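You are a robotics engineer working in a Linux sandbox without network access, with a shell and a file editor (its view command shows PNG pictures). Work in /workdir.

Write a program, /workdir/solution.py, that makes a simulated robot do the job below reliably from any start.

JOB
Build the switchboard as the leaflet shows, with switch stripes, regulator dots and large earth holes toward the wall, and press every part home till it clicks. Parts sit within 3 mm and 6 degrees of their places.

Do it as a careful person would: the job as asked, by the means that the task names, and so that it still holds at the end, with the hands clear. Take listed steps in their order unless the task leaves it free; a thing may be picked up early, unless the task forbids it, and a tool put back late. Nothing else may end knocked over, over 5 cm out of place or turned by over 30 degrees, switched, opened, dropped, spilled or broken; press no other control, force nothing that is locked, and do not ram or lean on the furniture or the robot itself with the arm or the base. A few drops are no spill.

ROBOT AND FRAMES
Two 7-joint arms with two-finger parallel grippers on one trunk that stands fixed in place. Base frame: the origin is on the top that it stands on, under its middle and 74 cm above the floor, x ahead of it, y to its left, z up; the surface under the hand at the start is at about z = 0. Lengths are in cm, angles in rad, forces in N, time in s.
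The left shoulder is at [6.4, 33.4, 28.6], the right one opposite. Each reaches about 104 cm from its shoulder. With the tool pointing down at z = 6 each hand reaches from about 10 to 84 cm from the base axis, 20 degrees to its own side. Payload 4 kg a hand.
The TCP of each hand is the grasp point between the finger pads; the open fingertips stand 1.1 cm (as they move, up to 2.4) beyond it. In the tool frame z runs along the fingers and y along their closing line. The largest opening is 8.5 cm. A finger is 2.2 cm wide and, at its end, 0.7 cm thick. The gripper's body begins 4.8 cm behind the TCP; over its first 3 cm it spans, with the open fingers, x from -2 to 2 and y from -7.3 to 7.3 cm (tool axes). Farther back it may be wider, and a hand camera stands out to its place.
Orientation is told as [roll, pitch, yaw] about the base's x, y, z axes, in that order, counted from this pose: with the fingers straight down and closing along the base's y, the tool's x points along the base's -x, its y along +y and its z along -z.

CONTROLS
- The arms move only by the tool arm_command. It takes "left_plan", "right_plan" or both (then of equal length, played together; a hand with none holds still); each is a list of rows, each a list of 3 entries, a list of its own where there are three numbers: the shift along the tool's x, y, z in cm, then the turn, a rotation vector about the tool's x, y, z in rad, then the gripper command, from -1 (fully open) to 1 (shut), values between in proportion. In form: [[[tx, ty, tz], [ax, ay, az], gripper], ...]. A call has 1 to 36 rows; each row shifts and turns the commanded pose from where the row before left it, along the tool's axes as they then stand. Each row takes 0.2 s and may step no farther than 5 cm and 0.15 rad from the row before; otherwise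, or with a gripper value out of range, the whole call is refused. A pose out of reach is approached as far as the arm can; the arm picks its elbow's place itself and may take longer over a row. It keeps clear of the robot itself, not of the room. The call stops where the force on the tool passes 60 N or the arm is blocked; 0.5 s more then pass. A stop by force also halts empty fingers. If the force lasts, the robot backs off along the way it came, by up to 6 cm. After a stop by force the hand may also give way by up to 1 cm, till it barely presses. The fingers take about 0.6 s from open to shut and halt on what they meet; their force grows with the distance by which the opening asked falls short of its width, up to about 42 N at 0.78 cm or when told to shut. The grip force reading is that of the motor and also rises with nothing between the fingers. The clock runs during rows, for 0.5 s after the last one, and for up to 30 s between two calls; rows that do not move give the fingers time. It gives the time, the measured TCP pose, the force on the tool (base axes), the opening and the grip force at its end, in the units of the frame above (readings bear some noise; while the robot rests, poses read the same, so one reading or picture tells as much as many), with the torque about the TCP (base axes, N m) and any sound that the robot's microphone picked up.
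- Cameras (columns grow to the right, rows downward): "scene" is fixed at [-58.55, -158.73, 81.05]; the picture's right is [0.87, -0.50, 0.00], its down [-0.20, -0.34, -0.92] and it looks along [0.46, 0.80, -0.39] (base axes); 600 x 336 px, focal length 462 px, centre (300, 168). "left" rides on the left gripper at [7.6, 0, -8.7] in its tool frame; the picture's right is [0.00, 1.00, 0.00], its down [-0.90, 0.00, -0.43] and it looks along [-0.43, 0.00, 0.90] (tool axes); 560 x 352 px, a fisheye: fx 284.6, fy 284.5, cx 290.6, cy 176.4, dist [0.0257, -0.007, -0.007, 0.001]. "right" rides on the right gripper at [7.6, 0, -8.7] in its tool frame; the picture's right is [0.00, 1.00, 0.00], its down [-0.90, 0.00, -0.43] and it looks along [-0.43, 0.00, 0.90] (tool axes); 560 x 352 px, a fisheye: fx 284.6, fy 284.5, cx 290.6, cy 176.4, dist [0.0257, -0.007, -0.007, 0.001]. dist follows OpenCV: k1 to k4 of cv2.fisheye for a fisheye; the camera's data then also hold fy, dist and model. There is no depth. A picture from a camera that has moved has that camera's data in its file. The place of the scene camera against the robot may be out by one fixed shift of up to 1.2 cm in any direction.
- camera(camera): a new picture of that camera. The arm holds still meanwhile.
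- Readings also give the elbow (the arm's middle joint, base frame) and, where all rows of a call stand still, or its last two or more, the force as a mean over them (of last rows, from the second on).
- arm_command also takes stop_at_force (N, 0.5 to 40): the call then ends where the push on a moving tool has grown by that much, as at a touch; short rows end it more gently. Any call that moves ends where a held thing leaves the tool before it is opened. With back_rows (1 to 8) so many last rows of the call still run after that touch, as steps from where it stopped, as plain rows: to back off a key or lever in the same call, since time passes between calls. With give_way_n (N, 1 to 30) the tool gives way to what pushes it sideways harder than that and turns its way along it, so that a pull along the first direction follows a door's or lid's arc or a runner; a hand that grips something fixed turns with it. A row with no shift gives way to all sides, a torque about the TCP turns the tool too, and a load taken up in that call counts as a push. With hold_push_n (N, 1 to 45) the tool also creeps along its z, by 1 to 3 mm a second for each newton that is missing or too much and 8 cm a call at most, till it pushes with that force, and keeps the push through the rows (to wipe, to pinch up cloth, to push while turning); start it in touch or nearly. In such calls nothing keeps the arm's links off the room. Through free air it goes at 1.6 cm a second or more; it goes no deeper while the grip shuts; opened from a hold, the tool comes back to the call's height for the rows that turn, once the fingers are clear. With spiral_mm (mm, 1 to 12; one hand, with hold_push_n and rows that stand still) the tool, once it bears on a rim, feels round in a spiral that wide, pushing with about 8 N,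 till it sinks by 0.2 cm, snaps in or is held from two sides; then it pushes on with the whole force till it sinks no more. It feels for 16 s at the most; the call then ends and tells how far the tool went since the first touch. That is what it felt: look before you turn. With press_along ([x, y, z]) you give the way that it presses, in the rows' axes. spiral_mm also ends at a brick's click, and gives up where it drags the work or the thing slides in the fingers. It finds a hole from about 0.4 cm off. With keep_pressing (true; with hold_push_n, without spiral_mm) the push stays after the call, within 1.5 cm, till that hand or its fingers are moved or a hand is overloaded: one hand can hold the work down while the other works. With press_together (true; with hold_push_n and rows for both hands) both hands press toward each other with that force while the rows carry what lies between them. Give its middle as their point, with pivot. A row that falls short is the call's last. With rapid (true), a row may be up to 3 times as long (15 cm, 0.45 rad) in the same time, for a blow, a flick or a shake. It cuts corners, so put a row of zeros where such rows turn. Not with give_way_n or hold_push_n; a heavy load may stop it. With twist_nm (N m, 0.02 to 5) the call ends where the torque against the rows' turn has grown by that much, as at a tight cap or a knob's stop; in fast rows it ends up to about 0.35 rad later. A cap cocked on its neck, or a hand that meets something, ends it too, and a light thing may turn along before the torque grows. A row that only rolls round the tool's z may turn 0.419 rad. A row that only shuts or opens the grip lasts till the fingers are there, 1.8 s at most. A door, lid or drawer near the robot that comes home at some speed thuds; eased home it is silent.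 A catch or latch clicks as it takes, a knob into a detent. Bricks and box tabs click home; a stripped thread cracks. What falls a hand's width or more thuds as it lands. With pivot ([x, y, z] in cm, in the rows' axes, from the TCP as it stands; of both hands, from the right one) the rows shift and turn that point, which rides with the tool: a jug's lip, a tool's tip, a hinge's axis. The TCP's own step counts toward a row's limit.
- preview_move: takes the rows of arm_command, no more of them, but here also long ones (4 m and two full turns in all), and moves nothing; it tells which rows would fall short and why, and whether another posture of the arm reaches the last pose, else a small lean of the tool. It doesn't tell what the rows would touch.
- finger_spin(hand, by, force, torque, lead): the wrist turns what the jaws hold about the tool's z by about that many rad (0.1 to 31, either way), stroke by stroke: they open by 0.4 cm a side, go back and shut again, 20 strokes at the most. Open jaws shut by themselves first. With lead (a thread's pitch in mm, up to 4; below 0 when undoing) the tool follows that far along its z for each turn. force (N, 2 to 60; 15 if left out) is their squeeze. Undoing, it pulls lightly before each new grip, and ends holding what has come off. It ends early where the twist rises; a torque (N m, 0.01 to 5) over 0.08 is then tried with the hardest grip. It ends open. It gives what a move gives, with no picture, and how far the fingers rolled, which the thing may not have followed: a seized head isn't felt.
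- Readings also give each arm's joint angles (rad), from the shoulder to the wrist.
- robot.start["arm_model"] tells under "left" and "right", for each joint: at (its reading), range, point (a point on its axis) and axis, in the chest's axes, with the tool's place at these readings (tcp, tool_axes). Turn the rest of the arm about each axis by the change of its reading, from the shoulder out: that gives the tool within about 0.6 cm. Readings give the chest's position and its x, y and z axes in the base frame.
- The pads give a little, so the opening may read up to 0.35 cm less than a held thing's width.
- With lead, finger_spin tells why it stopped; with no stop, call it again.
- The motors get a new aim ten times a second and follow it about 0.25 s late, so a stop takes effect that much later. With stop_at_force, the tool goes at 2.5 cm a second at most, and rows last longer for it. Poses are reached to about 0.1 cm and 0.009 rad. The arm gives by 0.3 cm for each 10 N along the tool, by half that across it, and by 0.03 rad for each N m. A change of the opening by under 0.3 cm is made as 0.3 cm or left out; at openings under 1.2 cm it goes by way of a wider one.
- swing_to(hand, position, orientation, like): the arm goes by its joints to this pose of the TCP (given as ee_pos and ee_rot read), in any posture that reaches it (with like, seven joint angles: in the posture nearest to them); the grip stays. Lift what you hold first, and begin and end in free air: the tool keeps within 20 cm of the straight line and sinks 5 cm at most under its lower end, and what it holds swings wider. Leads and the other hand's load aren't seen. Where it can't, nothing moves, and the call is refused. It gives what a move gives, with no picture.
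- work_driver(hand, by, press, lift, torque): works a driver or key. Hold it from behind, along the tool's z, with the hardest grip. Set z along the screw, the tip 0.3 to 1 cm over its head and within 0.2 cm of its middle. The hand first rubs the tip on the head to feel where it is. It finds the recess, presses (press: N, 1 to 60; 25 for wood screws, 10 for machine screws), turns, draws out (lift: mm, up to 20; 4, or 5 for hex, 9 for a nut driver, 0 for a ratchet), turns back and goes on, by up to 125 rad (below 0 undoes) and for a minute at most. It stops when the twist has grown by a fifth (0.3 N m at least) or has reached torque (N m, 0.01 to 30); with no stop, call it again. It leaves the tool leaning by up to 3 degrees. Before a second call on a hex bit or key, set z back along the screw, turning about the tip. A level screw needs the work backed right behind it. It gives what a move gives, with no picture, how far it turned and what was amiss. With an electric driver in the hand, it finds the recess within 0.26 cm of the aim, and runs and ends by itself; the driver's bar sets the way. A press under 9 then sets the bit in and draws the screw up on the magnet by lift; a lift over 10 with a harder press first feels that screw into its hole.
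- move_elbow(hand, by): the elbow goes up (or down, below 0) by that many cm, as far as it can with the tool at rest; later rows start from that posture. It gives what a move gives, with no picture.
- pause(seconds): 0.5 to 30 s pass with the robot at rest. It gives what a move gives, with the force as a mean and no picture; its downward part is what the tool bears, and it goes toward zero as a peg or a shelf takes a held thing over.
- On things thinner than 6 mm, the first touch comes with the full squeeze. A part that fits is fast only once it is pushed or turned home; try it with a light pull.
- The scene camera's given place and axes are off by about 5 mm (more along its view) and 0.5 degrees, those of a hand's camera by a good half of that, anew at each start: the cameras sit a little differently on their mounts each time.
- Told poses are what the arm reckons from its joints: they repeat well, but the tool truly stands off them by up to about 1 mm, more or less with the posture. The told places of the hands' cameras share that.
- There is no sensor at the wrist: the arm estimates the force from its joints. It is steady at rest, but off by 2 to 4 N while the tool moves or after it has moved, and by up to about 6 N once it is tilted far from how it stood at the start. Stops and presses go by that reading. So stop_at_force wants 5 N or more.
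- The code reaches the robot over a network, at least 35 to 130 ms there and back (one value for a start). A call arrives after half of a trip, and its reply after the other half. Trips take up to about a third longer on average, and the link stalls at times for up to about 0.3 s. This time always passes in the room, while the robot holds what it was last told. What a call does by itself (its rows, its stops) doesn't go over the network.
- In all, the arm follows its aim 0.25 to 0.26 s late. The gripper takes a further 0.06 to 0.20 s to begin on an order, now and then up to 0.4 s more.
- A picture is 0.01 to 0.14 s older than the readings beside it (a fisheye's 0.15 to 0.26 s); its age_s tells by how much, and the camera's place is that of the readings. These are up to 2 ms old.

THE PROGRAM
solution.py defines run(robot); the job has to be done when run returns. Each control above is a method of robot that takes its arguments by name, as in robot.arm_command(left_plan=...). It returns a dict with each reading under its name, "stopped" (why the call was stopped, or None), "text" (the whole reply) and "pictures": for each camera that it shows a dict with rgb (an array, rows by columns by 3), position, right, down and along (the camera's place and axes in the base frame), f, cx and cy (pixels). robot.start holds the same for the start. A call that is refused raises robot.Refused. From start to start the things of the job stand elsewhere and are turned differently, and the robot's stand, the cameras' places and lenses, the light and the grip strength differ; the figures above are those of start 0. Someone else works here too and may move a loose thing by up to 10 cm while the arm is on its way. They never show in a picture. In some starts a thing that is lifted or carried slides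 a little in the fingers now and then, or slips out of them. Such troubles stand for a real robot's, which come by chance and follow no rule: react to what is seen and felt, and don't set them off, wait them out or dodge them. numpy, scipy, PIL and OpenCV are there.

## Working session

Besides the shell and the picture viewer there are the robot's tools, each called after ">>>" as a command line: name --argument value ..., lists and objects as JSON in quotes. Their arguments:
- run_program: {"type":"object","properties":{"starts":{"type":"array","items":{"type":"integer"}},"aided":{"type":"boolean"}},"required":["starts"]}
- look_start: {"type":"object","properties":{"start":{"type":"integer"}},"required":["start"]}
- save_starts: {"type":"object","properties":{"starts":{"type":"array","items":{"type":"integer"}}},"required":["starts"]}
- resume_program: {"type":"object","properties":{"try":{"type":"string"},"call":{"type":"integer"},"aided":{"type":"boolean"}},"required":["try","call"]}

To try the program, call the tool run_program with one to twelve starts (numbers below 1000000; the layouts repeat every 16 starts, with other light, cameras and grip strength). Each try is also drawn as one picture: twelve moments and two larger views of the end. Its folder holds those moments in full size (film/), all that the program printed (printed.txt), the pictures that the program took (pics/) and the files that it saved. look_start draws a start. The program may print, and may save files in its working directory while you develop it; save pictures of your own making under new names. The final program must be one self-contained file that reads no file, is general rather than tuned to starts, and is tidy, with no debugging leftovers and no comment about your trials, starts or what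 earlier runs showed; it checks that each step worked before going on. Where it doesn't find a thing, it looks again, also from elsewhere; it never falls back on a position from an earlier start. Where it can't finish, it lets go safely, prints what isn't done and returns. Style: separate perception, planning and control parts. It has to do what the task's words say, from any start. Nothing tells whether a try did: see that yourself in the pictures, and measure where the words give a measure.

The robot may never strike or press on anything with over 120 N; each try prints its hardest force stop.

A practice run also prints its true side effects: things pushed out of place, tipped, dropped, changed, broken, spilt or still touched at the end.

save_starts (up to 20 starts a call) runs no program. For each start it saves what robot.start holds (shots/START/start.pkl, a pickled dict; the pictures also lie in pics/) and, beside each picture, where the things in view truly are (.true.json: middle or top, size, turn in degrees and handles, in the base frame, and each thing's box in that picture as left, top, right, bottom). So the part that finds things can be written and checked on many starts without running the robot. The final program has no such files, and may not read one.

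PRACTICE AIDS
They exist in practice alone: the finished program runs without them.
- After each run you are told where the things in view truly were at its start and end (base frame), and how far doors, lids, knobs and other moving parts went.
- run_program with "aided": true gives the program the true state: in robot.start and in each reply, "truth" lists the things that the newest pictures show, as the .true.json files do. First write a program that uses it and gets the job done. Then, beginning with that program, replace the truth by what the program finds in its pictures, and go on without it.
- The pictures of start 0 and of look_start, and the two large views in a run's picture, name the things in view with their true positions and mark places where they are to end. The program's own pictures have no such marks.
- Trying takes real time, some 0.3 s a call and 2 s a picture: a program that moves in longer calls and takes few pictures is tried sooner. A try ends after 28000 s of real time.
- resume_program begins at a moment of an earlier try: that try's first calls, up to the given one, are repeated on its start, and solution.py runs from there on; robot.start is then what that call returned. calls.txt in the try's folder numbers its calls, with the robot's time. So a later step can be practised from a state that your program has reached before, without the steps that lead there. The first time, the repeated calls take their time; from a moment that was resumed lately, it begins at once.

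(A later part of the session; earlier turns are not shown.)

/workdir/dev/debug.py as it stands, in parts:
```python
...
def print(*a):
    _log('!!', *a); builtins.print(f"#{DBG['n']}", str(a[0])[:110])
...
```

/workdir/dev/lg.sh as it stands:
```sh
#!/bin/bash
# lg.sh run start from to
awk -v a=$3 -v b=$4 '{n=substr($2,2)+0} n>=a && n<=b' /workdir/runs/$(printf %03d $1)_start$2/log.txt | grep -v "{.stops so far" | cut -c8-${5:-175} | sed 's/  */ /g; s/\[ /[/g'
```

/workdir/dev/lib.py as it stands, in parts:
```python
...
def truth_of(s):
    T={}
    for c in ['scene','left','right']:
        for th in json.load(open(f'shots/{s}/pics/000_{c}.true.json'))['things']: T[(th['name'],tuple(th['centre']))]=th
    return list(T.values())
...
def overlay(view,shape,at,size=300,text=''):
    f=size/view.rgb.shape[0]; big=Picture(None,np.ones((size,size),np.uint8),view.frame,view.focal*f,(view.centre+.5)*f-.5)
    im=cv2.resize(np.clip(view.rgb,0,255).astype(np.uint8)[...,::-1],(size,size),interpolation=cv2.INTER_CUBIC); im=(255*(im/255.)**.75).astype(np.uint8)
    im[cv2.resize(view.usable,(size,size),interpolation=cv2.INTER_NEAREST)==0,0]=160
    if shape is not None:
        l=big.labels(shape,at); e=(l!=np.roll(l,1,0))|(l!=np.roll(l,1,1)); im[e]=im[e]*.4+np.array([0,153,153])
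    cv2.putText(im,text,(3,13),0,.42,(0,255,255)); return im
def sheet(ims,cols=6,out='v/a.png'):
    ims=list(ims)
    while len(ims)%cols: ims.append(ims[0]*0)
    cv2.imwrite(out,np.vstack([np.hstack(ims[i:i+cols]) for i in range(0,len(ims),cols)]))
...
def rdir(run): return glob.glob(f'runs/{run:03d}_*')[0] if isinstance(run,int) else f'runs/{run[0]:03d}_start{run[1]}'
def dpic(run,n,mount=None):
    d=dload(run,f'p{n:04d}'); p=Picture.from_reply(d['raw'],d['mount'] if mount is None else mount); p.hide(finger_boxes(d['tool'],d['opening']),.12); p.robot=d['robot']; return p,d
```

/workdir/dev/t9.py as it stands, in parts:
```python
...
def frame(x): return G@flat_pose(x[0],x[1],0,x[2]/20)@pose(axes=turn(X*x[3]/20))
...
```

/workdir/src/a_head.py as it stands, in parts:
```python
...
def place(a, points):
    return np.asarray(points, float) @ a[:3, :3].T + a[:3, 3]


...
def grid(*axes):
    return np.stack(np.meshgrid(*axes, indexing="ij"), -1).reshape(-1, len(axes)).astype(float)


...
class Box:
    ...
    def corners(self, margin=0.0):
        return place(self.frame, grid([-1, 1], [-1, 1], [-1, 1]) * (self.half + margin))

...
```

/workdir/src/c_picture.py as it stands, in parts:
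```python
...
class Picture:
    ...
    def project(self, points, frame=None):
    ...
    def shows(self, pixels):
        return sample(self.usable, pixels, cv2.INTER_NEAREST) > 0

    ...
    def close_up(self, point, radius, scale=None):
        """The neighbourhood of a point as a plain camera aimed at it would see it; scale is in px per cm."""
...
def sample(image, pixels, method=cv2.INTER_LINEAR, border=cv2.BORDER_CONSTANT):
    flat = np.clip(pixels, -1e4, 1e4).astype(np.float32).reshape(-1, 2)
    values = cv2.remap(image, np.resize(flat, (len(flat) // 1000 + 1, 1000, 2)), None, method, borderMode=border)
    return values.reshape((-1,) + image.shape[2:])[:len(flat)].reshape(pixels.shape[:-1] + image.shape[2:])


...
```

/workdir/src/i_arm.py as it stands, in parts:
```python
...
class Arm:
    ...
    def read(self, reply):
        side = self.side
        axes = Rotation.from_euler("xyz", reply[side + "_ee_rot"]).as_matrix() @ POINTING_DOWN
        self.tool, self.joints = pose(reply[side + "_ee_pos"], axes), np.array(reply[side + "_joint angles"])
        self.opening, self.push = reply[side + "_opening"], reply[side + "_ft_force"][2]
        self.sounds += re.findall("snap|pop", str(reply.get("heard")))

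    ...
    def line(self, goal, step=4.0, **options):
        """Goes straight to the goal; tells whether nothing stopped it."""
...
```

```bash
cd /workdir; bash dev/lg.sh 18 21 866 985 170; cat > dev/crop.py <<'E'
exec(open('/workdir/dev/lib.py').read())
# usage: crop.py radius size run,start,from,to,name-prefix ...
r,size=float(sys.argv[1]),int(sys.argv[2]); ims=[]
for a in sys.argv[3:]:
    run,s,lo,hi,name=a.split(','); rs=(int(run),int(s))
    for f in sorted(glob.glob(rdir(rs)+'/p*.pkl')):
        n=int(f[-8:-4])
        if not int(lo)<=n<=int(hi): continue
        p,d=dpic(rs,n); T=[t for t in d['truth'] if t['name'].startswith(name)]
        if not T: continue
        t=min(T,key=lambda t:np.linalg.norm(t['centre']-d['tool'][:3,3])); c=np.array(t['centre'])
        p.usable[:]=1; ims.append(overlay(p.close_up(c,r,24 if r<6 else None),None,None,size,f"{s}#{n} t{t['tilt']} d{np.linalg.norm(c-p.eye):.0f}"))
sheet(ims[:40],1520//size)
E
python dev/crop.py 3 190 "18,24,890,965,regulator grip" "18,20,940,965,orange" "18,21,850,945,orange"
```

```text
#866 DROP 13 lens 0.78 [('orange l', [13.1, 1.2, 1.9], 0)]
#866 !! Trying again, since dropped.
#867 === seat 13 lens
#870 view l [6. 1. 25.] 2
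#873 view l [11. -6. 25.] 2
#876 view l [11. 8. 25.] 2
#879 view l [20. 4. 25.] 2
#879 STRAY lens 4 views at [36.97 14.76 2. ]: (array([36.99, 14.55, 1.81]), 'tilt', 180, np.float64(3.63), '| true orange lens d=[0.11 0.15 0.09] yaw -71.0 ti
#884 take l lens at [36.99 14.55 1.81] up -1.00 tilt -28 w 1.7/2.7 cost 214 doubt 0.0 -> [38.38 51.64] 61 | true orange lens d=[0.11 0.15 0.09] yaw -71.0 tilt 0
#891 hold fit 0.61 d [-0. 0.01 0. ] rot [-0. -0. 0.] | true orange lens d=[-0.01 0.1 -0.07] yaw -4.0 tilt 86
#893 feel 6 ok left [0.01 -0.01 -0. ] push 4.6
#901 take l lens at [38.29 51.01 0.81] up -0.03 tilt -35 w 1.7/3.0 cost 41 doubt 0.0 -> [45.42 49.46] 57 | true orange lens d=[0.01 0.09 0.09] yaw 0.0 tilt 90
#908 hold fit 0.44 d [0.06 0. -0.03] rot [0. -0. -0.] | true orange lens d=[-0.02 0.05 -0.13] yaw 51.0 tilt 177
#912 hold fit 0.32 d [0. -0. 0.01] rot [-0. 0. -0.] | true orange lens d=[-0.01 0.1 -0.04] yaw -2.0 tilt 90
#914 feel 6 STOP left [-0.01 -0.07 0.2 ] push 1.8
#920 take l lens at [37.87 50.87 0.8 ] up -0.03 tilt -35 w 1.7/3.0 cost 42 doubt 0.0 -> [45.42 49.46] 57 | true orange lens d=[0.03 0.13 0.1 ] yaw -2.0 tilt 90
#927 hold fit 0.30 d [-0. -0.05 0. ] rot [-0. -0. -0.] | true orange lens d=[-0.08 0.07 -0.16] yaw 82.0 tilt 177
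#929 feel 6 ok left [0.01 0.03 0.02] push 1.9
#935 take l lens at [45.43 49.44 0.64] up 1.00 tilt 0 w 1.7/3.0 cost 4 doubt 0.0 -> seat 0 | true orange lens d=[-0.03 0.06 0.06] yaw 80.0 tilt 180
#941 hold fit 0.46 d [-0. -0.02 -0.04] rot [-0. -0. -0.] | true orange lens d=[-0.02 0.09 -0.01] yaw 38.0 tilt 180
#944 feel 6 STOP left [0.05 -0.02 0.75] push 1.7
#948 hold fit 0.52 d [-0. -0.02 0.03] rot [-0. -0. -0.] | true orange lens d=[-0.05 0.08 0.02] yaw 38.0 tilt 180
#951 feel 6 STOP left [0.04 -0.03 0.66] push 1.9
#952 !! Trying again, since the lens does not go into its place.
#956 hold fit 0.57 d [-0. -0.01 -0.02] rot [0. 0. -0.] | true orange lens d=[0. -0.04 0.02] yaw 83.0 tilt 180
#958 feel 6 STOP left [-0.03 -0.01 0.24] push 1.2
#960 === seat 13 lens
#964 take l lens at [39.61 43.85 0.64] up 1.00 tilt 0 w 1.7/3.0 cost 4 doubt 0.0 -> seat 0 | true orange lens d=[-0.01 0.05 0.06] yaw 83.0 tilt 180
#970 hold fit 0.53 d [-0. -0.02 -0.01] rot [-0. -0. -0.] | true orange lens d=[0. 0.1 0.08] yaw 43.0 tilt 180
#973 feel 6 STOP left [-0.02 -0.02 0.72] push 0.9
#977 hold fit 0.47 d [-0. -0.02 -0.01] rot [-0. -0. -0.] | true orange lens d=[0.02 0.04 0.05] yaw 43.0 tilt 180
#980 feel 6 STOP left [0.02 -0.02 0.72] push 1.2
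#981 !! Trying again, since the lens does not go into its place.
#985 hold fit 0.59 d [-0. -0.01 -0.03] rot [0. 0. -0.] | true orange lens d=[-0.09 0.09 0.02] yaw 88.0 tilt 180
```

View /workdir/v/a.png

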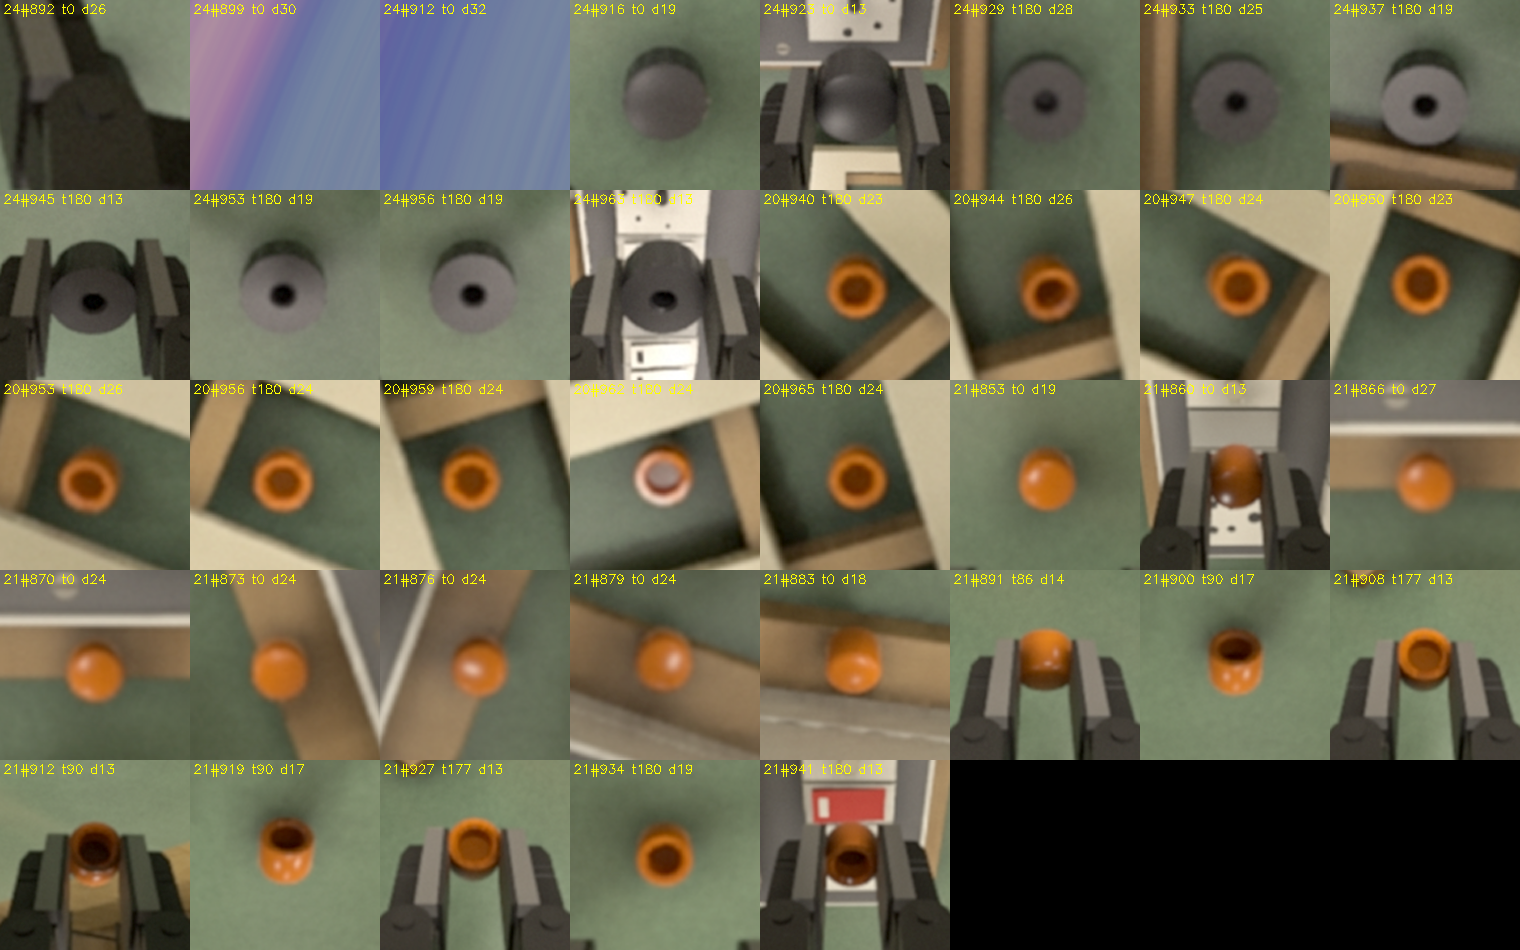

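```bash
cd /workdir; cat > dev/t24.py <<'E'
exec(open('/workdir/dev/lib.py').read())
ims=[]
def ortho(rs,n,z):
    p,d=dpic(rs,n); b=d['battens']; f=b.frame.copy(); f[2,3]=0
    pts=place(f,grid(np.arange(-15,15,.06),np.arange(-12,12,.06),[z])).reshape(500,400,3).transpose(1,0,2)[::-1]
    im=np.clip(sample(p.rgb,p.project(pts),cv2.INTER_CUBIC),0,255).astype(np.uint8)[...,::-1].copy()
    for k in range(-14,15,2): cv2.line(im,(int(250+k/.06),195),(int(250+k/.06),205),(0,0,255)); 
    for k in range(-10,11,2): cv2.line(im,(245,int(200+k/.06)),(255,int(200+k/.06)),(0,0,255))
    cv2.putText(im,f'{rs} {n}',(3,13),0,.45,(0,255,255)); return im
for rs,lo,hi in (((18,19),983,1030),((18,26),841,870),((18,23),901,950)):
    c=[]
    for f in sorted(glob.glob(rdir(rs)+'/p*.pkl')):
        n=int(f[-8:-4])
        if lo<=n<=hi:
            p,d=dpic(rs,n); b=d['battens']; c.append((-p.shows(p.project(b.corners())).mean()+np.linalg.norm(p.eye-b.frame[:3,3])/100,n))
    ims.append(ortho(rs,min(c)[1],1.6))
ims+=[ortho((18,16),747,1.6),ortho((18,17),394,1.6),ortho((18,20),950,1.6)]
sheet(ims,3)
print([t for t in truth_of(0) if 'rest' in t['name']])
E
sed -i 's/ortho((18,16),747,1.6),ortho((18,17),394,1.6)/ortho((18,16),near((18,16),747),1.6),ortho((18,17),near((18,17),394),1.6)/; s/^ims=\[\]/ims=[]\ndef near(rs,n): return min((int(f[-8:-4]) for f in glob.glob(rdir(rs)+"\/p*.pkl")),key=lambda k:abs(k-n))/' dev/t24.py; python dev/t24.py
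```

```text
[]
```

View /workdir/v/a.png

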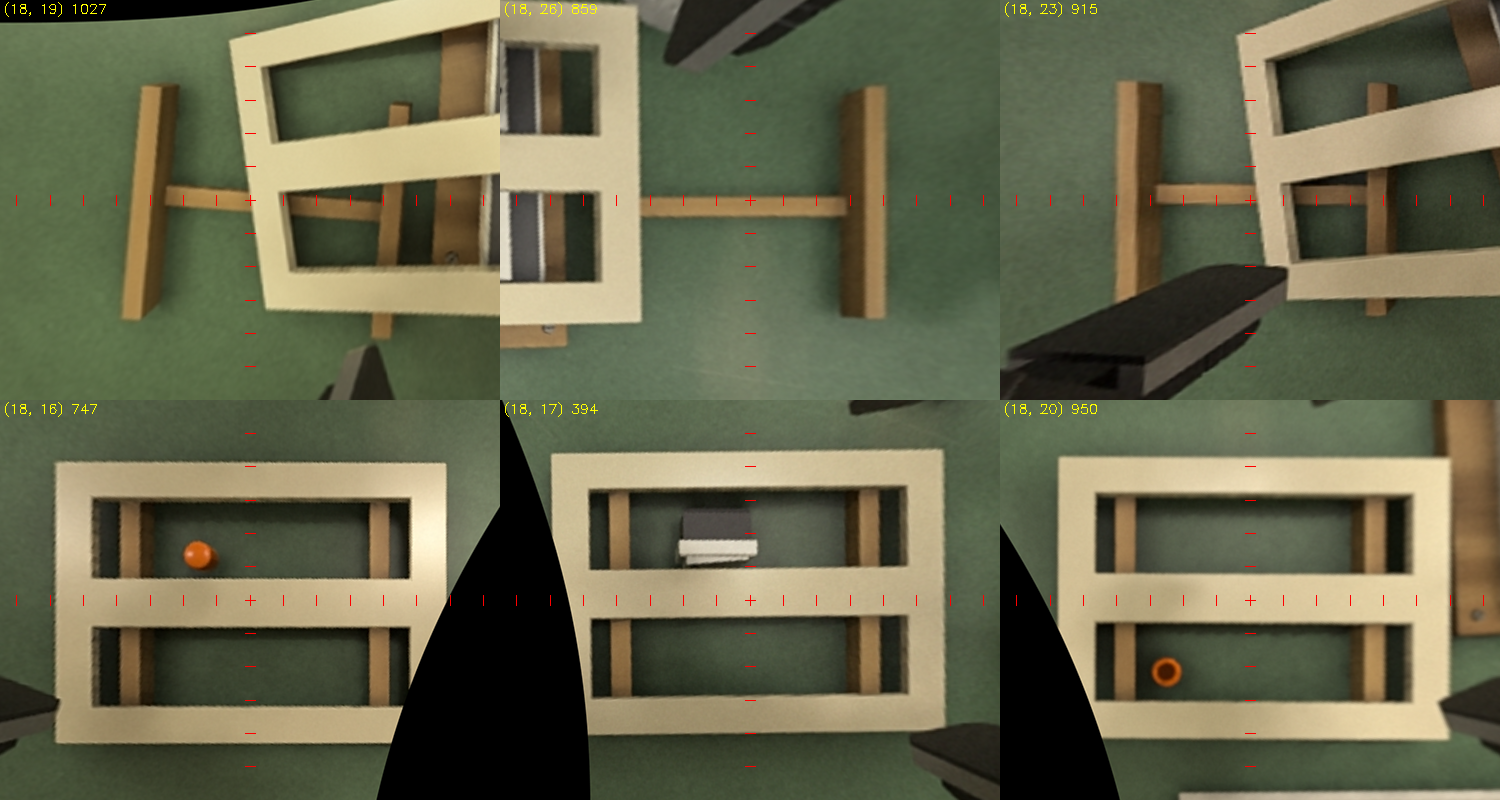

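```bash
cd /workdir; wc -l src/*.py dev/debug.py dev/x_drop.py; cat src/a_head.py src/b_product.py
```

```text
   135 src/a_head.py
   216 src/b_product.py
   136 src/bb_robot.py
   158 src/c_picture.py
   140 src/d_fit.py
   150 src/e_sight.py
    92 src/ee_stray.py
   468 src/f_scene.py
   158 src/g_space.py
   314 src/h_plan.py
    98 src/i_arm.py
   409 src/j_job.py
   102 dev/debug.py
    25 dev/x_drop.py
  2601 total
"""Builds the modular switchboard with two arms and their hand cameras.

Sections: geometry, the product, perception, planning, control, the job.
Lengths are in cm, angles in rad, forces in N. A pose is a 4 x 4 matrix.
"""
import itertools
import re
import warnings
from dataclasses import dataclass, field, replace

import cv2
import numpy as np
from scipy import ndimage
from scipy.optimize import linear_sum_assignment
from scipy.sparse.csgraph import dijkstra
from scipy.spatial import ConvexHull
from scipy.spatial.distance import cdist
from scipy.spatial.transform import Rotation

# ======================================================================================
# Geometry
# ======================================================================================

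X, Y, Z = np.eye(3)
POINTING_DOWN = np.diag([-1.0, 1.0, -1.0])


class Trouble(Exception):
    """A step did not work; the job looks again and tries anew."""


class DeadEnd(Exception):
    """Trying again would not help."""


def unit(v):
    return v / np.maximum(np.linalg.norm(v, axis=-1, keepdims=True), 1e-9)


def turn(vector):
    return Rotation.from_rotvec(vector).as_matrix()


def turn_vector(matrix):
    return Rotation.from_matrix(matrix).as_rotvec()


def turn_between(first, second):
    """The least turn from one direction to another."""
    axis = np.cross(unit(first), unit(second))
    return turn(unit(axis) * np.arctan2(np.linalg.norm(axis), unit(first) @ unit(second)))


def pose(position=(0, 0, 0), axes=np.eye(3)):
    result = np.eye(4)
    result[:3, :3], result[:3, 3] = axes, position
    return result


def flat_pose(x, y, z, yaw):
    c, s = np.cos(yaw), np.sin(yaw)
    return np.array([[c, -s, 0, x], [s, c, 0, y], [0, 0, 1, z], [0, 0, 0, 1.0]])


def inverse(a):
    return pose(-a[:3, :3].T @ a[:3, 3], a[:3, :3].T)


def place(a, points):
    return np.asarray(points, float) @ a[:3, :3].T + a[:3, 3]


def shifted(a, shift):
    result = np.array(a)
    result[..., :3, 3] += shift
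    return result


def yaw_of(a):
    return np.arctan2(a[1, 0], a[0, 0])


def apart(a, b):
    """Horizontal distance between two points."""
    return float(np.hypot(a[0] - b[0], a[1] - b[1]))


def pose_gap(a, b):
    return np.linalg.norm(a[:3, 3] - b[:3, 3]), np.linalg.norm(turn_vector(a[:3, :3].T @ b[:3, :3]))


def tool_axes(yaw, tilt=0.0):
    """Tool axes with the camera toward yaw; a tilt above 0 lifts the camera."""
    return turn(Z * (yaw + np.pi)) @ turn(Y * tilt) @ POINTING_DOWN


def grid(*axes):
    return np.stack(np.meshgrid(*axes, indexing="ij"), -1).reshape(-1, len(axes)).astype(float)


@dataclass
class Box:
    frame: np.ndarray
    half: np.ndarray

    @staticmethod
    def between(frame, low, high):
        low, high = np.array(low, float), np.array(high, float)
        return Box(frame @ pose((low + high) / 2), (high - low) / 2)

    def corners(self, margin=0.0):
        return place(self.frame, grid([-1, 1], [-1, 1], [-1, 1]) * (self.half + margin))

    def distance(self, points):
        excess = np.abs((points - self.frame[:3, 3]) @ self.frame[:3, :3]) - self.half
        outside = np.maximum(excess, 0)
        return np.sqrt((outside * outside).sum(-1)) + np.minimum(excess.max(-1), 0)

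    def hides(self, points, eye):
        """Whether the box lies between each point and the eye."""
        start, line = (points - self.frame[:3, 3]) @ self.frame[:3, :3], (eye - points) @ self.frame[:3, :3] + 1e-9
        middle, half = -start / line, np.abs(self.half / line)
        return np.maximum((middle - half).max(-1), 0) < np.minimum((middle + half).min(-1), 1)


def line_distance(points, start, end):
    line, offset = end - start, points - start
    share = np.clip((offset * line).sum(-1) / (line * line).sum(-1), 0, 1)
    return np.linalg.norm(offset - share[..., None] * line, axis=-1)


def balls_along(start, end, count, radius):
    """Balls as rows of x, y, z and radius."""
    centres = np.linspace(start, end, count, axis=-2)
    return np.concatenate([centres, np.full(centres.shape[:-1] + (1,), radius)], -1)


# ======================================================================================
# The product
# ======================================================================================
# A part's frame has its origin under its foot, z out of its face and y toward the end
# that belongs at the wall. The board's frame lies on its top, with y toward the wall.

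TABLE, DARK, WHITE, GREY, RED, ORANGE, SLATE, WOOD = range(8)


def oblong(width, length, z, y=0.0):
    corners = np.array([[-1, -1], [1, -1], [1, 1], [-1, 1]]) * [width / 2, length / 2] + [0, y]
    return np.column_stack([corners, np.broadcast_to(z, 4)])


def disc(diameter, z, x=0.0, y=0.0):
    angle = (np.arange(16) + 0.5) * np.pi / 8
    radius = diameter / 2
    return np.column_stack([x + radius * np.cos(angle), y + radius * np.sin(angle), np.full(16, z)])


class Shape:
    """A stack of convex solids, each given as (material, rings of corners, marks on top).

    Faces that look alike form one patch; patch 0 is the background. A smooth shape has no edges but its outline.
    """

    def __init__(self, *solids, smooth=False):
        faces, self.materials, self.smooth = [], [TABLE], smooth
        self.least_fit = 0.25 if smooth else 0.38   # the share of its edges that a picture of it has to show

        def add_patch(polygons, material, span):
            faces.extend((polygon, len(self.materials), span) for polygon in polygons)
            self.materials.append(material)

        for material, rings, marks in solids:
            span = rings[0][:, 2].min(), rings[-1][:, 2].max()
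            add_patch([rings[0][::-1]], material, span)
            for low, high in zip(rings, rings[1:]):
                sides = [np.array([low[i - 1], low[i], high[i], high[i - 1]]) for i in range(len(low))]
                for group in [sides] if len(sides) > 4 else [[side] for side in sides]:
                    add_patch(group, material, span)
            add_patch([rings[-1]], material, span)
            for mark_material, ring in marks:
                add_patch([ring], mark_material, span)
        polygons, self.patches, self.spans = zip(*faces)
        self.patches, self.spans, self.materials = map(np.array, (self.patches, self.spans, self.materials))
        self.corners = np.concatenate(polygons)
        ends = np.cumsum([len(polygon) for polygon in polygons])
        self.faces = [np.arange(end - len(polygon), end) for polygon, end in zip(polygons, ends)]
        self.next_corner = np.concatenate([np.roll(face, -1) for face in self.faces])
        self.face_of_corner = np.repeat(np.arange(len(polygons)), [len(face) for face in self.faces])
        self.normals = np.array([unit(np.cross(p[1] - p[0], p[2] - p[1])) for p in polygons])
        self.middles = np.array([polygon.mean(0) for polygon in polygons])
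        self.low, self.high = self.corners.min(0), self.corners.max(0)
        self.centre, self.radius = (self.low + self.high) / 2, float(np.linalg.norm(self.high - self.low) / 2)
        self.hulls = [ConvexHull(np.concatenate(rings)).equations for _, rings, _ in solids]

    def box(self, at):
        return Box.between(at, self.low, self.high)

    def facing(self, eye):
        return ((eye - self.middles) * self.normals).sum(1) > 0

    def surface(self, count):
        """About this many points spread over the outside, with the face of each and the area it stands for."""
        first, second = self.corners, self.corners[self.next_corner]
        triangles = np.stack([first, second, self.middles[self.face_of_corner]], 1)
        areas = np.cumsum(np.linalg.norm(np.cross(first - second, first - triangles[:, 2]), axis=1) / 2)
        chosen = np.searchsorted(areas, (np.arange(count) + 0.5) * areas[-1] / count)
        points = np.einsum("nk,nkd->nd", np.random.dirichlet(np.ones(3), count), triangles[chosen])
        faces = self.face_of_corner[chosen]
        beyond = points + 0.03 * self.normals[faces]
        outside = np.all([(beyond @ hull[:, :3].T + hull[:, 3]).max(1) > 0 for hull in self.hulls], 0)
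        return points[outside], faces[outside], areas[-1] / count

    def resting(self, down):
        """The pose on a level surface after tipping onto the side in this direction."""
        planes = ConvexHull(self.corners).equations
        rate = planes[:, :3] @ down
        way = -(planes[:, :3] @ self.centre + planes[:, 3]) / np.where(rate > 1e-6, rate, np.nan)
        plane = planes[np.nanargmin(way)]
        rough = turn(np.cross(down, -Z) * np.pi / 2 if down[2] == 0 else Y * np.pi * (down[2] > 0))
        axes = turn(np.cross(rough @ plane[:3], -Z)) @ rough
        return pose([*-(axes @ self.centre)[:2], -plane[3]], axes)


@dataclass(eq=False)
class Kind:
    """What is known about one sort of part."""
    name: str
    family: str
    shape: Shape
    symmetry: int           # turns about z that look alike; 0 for a round part
    grip_height: float      # where the pads hold it
    press_height: float     # where the fingertips press it
    press_opening: float = 0.0
    grip_offset: float = 0.0
    sink: float = 2.0       # its way down from the first touch to home
    least_entry: float = 0.55
    entry_force: float = 20.0

    def __post_init__(self):
        self.grip_point = np.array([self.grip_offset, 0, self.grip_height])
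        self.block = Box.between(pose(), self.shape.low, np.minimum(self.shape.high, [np.inf, np.inf, FACE]))
        downs = [-Z, X, -X] + [Y, -Y, Z] * (self.symmetry > 0)
        if self.press_opening:   # upside down, it leans on its stud and an edge
            downs += [Z + 0.6 * side for side in [Y, -Y] + [X, -X] * (self.family == "wide")]
        self.rests = [self.shape.resting(down) for down in downs]

    def grip_width(self, axis):
        return COVER_BAR if self.family == "cover" else float(self.shape.high[axis] - self.shape.low[axis])

    def similar_turns(self):
        """The turns about z that leave its outline as it is."""
        return np.arange(0, 4, {"narrow": 2, "wide": 1}.get(self.family, 4)) * np.pi / 2

    def alike(self):
        """The turns of the part's frame that leave the part as it is."""
        return [flat_pose(0, 0, 0, yaw) for yaw in np.linspace(0, 2 * np.pi, self.symmetry or 12, endpoint=False)]


FACE = 2.9
COVER_BAR = 2.8


def module(width, plate, marks=(), *extras):
    body = [oblong(width - 0.55, 3.75, 0), oblong(width - 0.25, 4.0, 0.3), oblong(width - 0.25, 4.0, 2.05)]
    return Shape((DARK, body, ()), (plate, [oblong(width, 4.5, 2.05), oblong(width - 0.1, 4.38, FACE)], marks), *extras)


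def switch(name, rocker, stripe):
    def sloped(ring):
        return ring + np.outer(0.33 + 0.085 * ring[:, 1], Z)

    foot = oblong(1.8, 3.66, FACE)
    solid = rocker, [foot, sloped(foot)], [(stripe, sloped(oblong(1.0, 0.4, FACE, 1.25)))]
    return Kind(name, "narrow", module(2.2, WHITE, (), solid), 1, 2.47, FACE + 0.33)


def stud(material, diameter, height, z=FACE):
    return material, [disc(diameter, z), disc(diameter, z + height)], ()


def cap(material, diameter, height):
    return Shape((material, [disc(diameter, 0), disc(diameter - 0.08, height)], ()), smooth=True)


def dots(*spots):
    return [(DARK, disc(diameter, FACE, x, y)) for x, y, diameter in spots]


WHITE_SWITCH = switch("white switch", WHITE, DARK)
RED_SWITCH = switch("red switch", RED, WHITE)
BLANK = Kind("blank", "narrow", module(2.2, GREY), 2, 2.47, FACE)
INDICATOR = Kind("indicator", "narrow", module(2.2, WHITE, (), stud(WHITE, 0.95, 0.7)), 2, 2.47, FACE, 1.8)
OUTLET = Kind("outlet", "wide", module(4.5, WHITE, dots(
    (0, 1.2, 0.84), (-0.85, -0.15, 0.54), (0.85, -0.15, 0.54), (-0.96, -1.2, 0.6), (0.96, -1.2, 0.6))), 1, 2.47, FACE)
REGULATOR = Kind("regulator", "wide", module(4.5, WHITE, dots(*[
    (1.8 * np.sin(angle), 1.8 * np.cos(angle), 0.37 + 0.08 * angle) for angle in np.linspace(-1.75, 1.75, 5)]),
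    stud(DARK, 0.6, 1.0)), 1, 2.47, FACE, 1.8)
LENS = Kind("lens", "cap", cap(ORANGE, 1.72, 1.3), 0, 1.15, 1.4,
            sink=0.7, least_entry=0.3, entry_force=6)
KNOB = Kind("regulator grip", "cap", cap(DARK, 2.68, 1.5), 0, 1.2, 1.6,
            sink=0.95, least_entry=0.4, entry_force=6)
SMALL_KINDS = [WHITE_SWITCH, RED_SWITCH, BLANK, INDICATOR, OUTLET, REGULATOR, LENS, KNOB]


def cover_shape():
    def bar(width, length, x, y):
        return WHITE, [oblong(width, length, z, y) + X * x for z in (0, 0.7)], ()

    return Shape(bar(18.6, COVER_BAR, 0, 0), bar(18.6, 2.1, 0, 7.15), bar(18.6, 2.1, 0, -7.15),
                 bar(2.1, 16.4, 10.35, 0), bar(2.1, 16.4, -10.35, 0))


COVER = Kind("cover", "cover", cover_shape(), 2, 1.1, 0.7, grip_offset=1.15, sink=1.35, least_entry=0.3, entry_force=6)

PITCH, ROW, BOARD_TOP, BATTEN = 2.3, 3.75, 5.2, 1.6


@dataclass(eq=False)
class Seat:
    """Where a part belongs: its column, its row (1 is at the wall) and its foot over the board's top."""
    kind: Kind
    column: float
    row: int
    foot: float = -2.0

    def pose(self, board):
        return board @ pose((self.column * PITCH, self.row * ROW, self.foot))


# The leaflet's steps, in its order.
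SEATS = [
    Seat(WHITE_SWITCH, -3.5, 1), Seat(WHITE_SWITCH, -2.5, 1), Seat(WHITE_SWITCH, -1.5, 1), Seat(BLANK, -0.5, 1),
    Seat(WHITE_SWITCH, 0.5, 1), Seat(WHITE_SWITCH, 1.5, 1), Seat(REGULATOR, 3, 1),
    Seat(OUTLET, -3, -1), Seat(RED_SWITCH, -1.5, -1), Seat(INDICATOR, -0.5, -1),
    Seat(BLANK, 0.5, -1), Seat(RED_SWITCH, 1.5, -1), Seat(OUTLET, 3, -1),
    Seat(LENS, -0.5, -1, 0.9), Seat(KNOB, 3, 1, 0.9),
    Seat(COVER, 0, 0, 0.0),
]


def board_shape():
    slots = [(DARK, oblong(seat.kind.shape.high[0] * 2 - 0.12, 4.09, 0, seat.row * ROW) + X * seat.column * PITCH)
             for seat in SEATS if seat.foot < 0]
    housing = [oblong(22.2, 15.8, -0.01), oblong(22.2, 15.8, 0)]
    return Shape((WHITE, housing, [(SLATE, oblong(21.78, 15.4, 0)), *slots]))


BOARD = board_shape()
STAND = Shape((WOOD, [oblong(28.4, 20.8, z) for z in (-BOARD_TOP, 1.3 - BOARD_TOP)], ()),
              (WHITE, [oblong(22.2, 15.8, z) for z in (1.3 - BOARD_TOP, 0)], ()))
LEAFLET_WIDTH, LEAFLET_HEIGHT, LEAFLET_LEAN = 42.3, 31.0, 1.075
```

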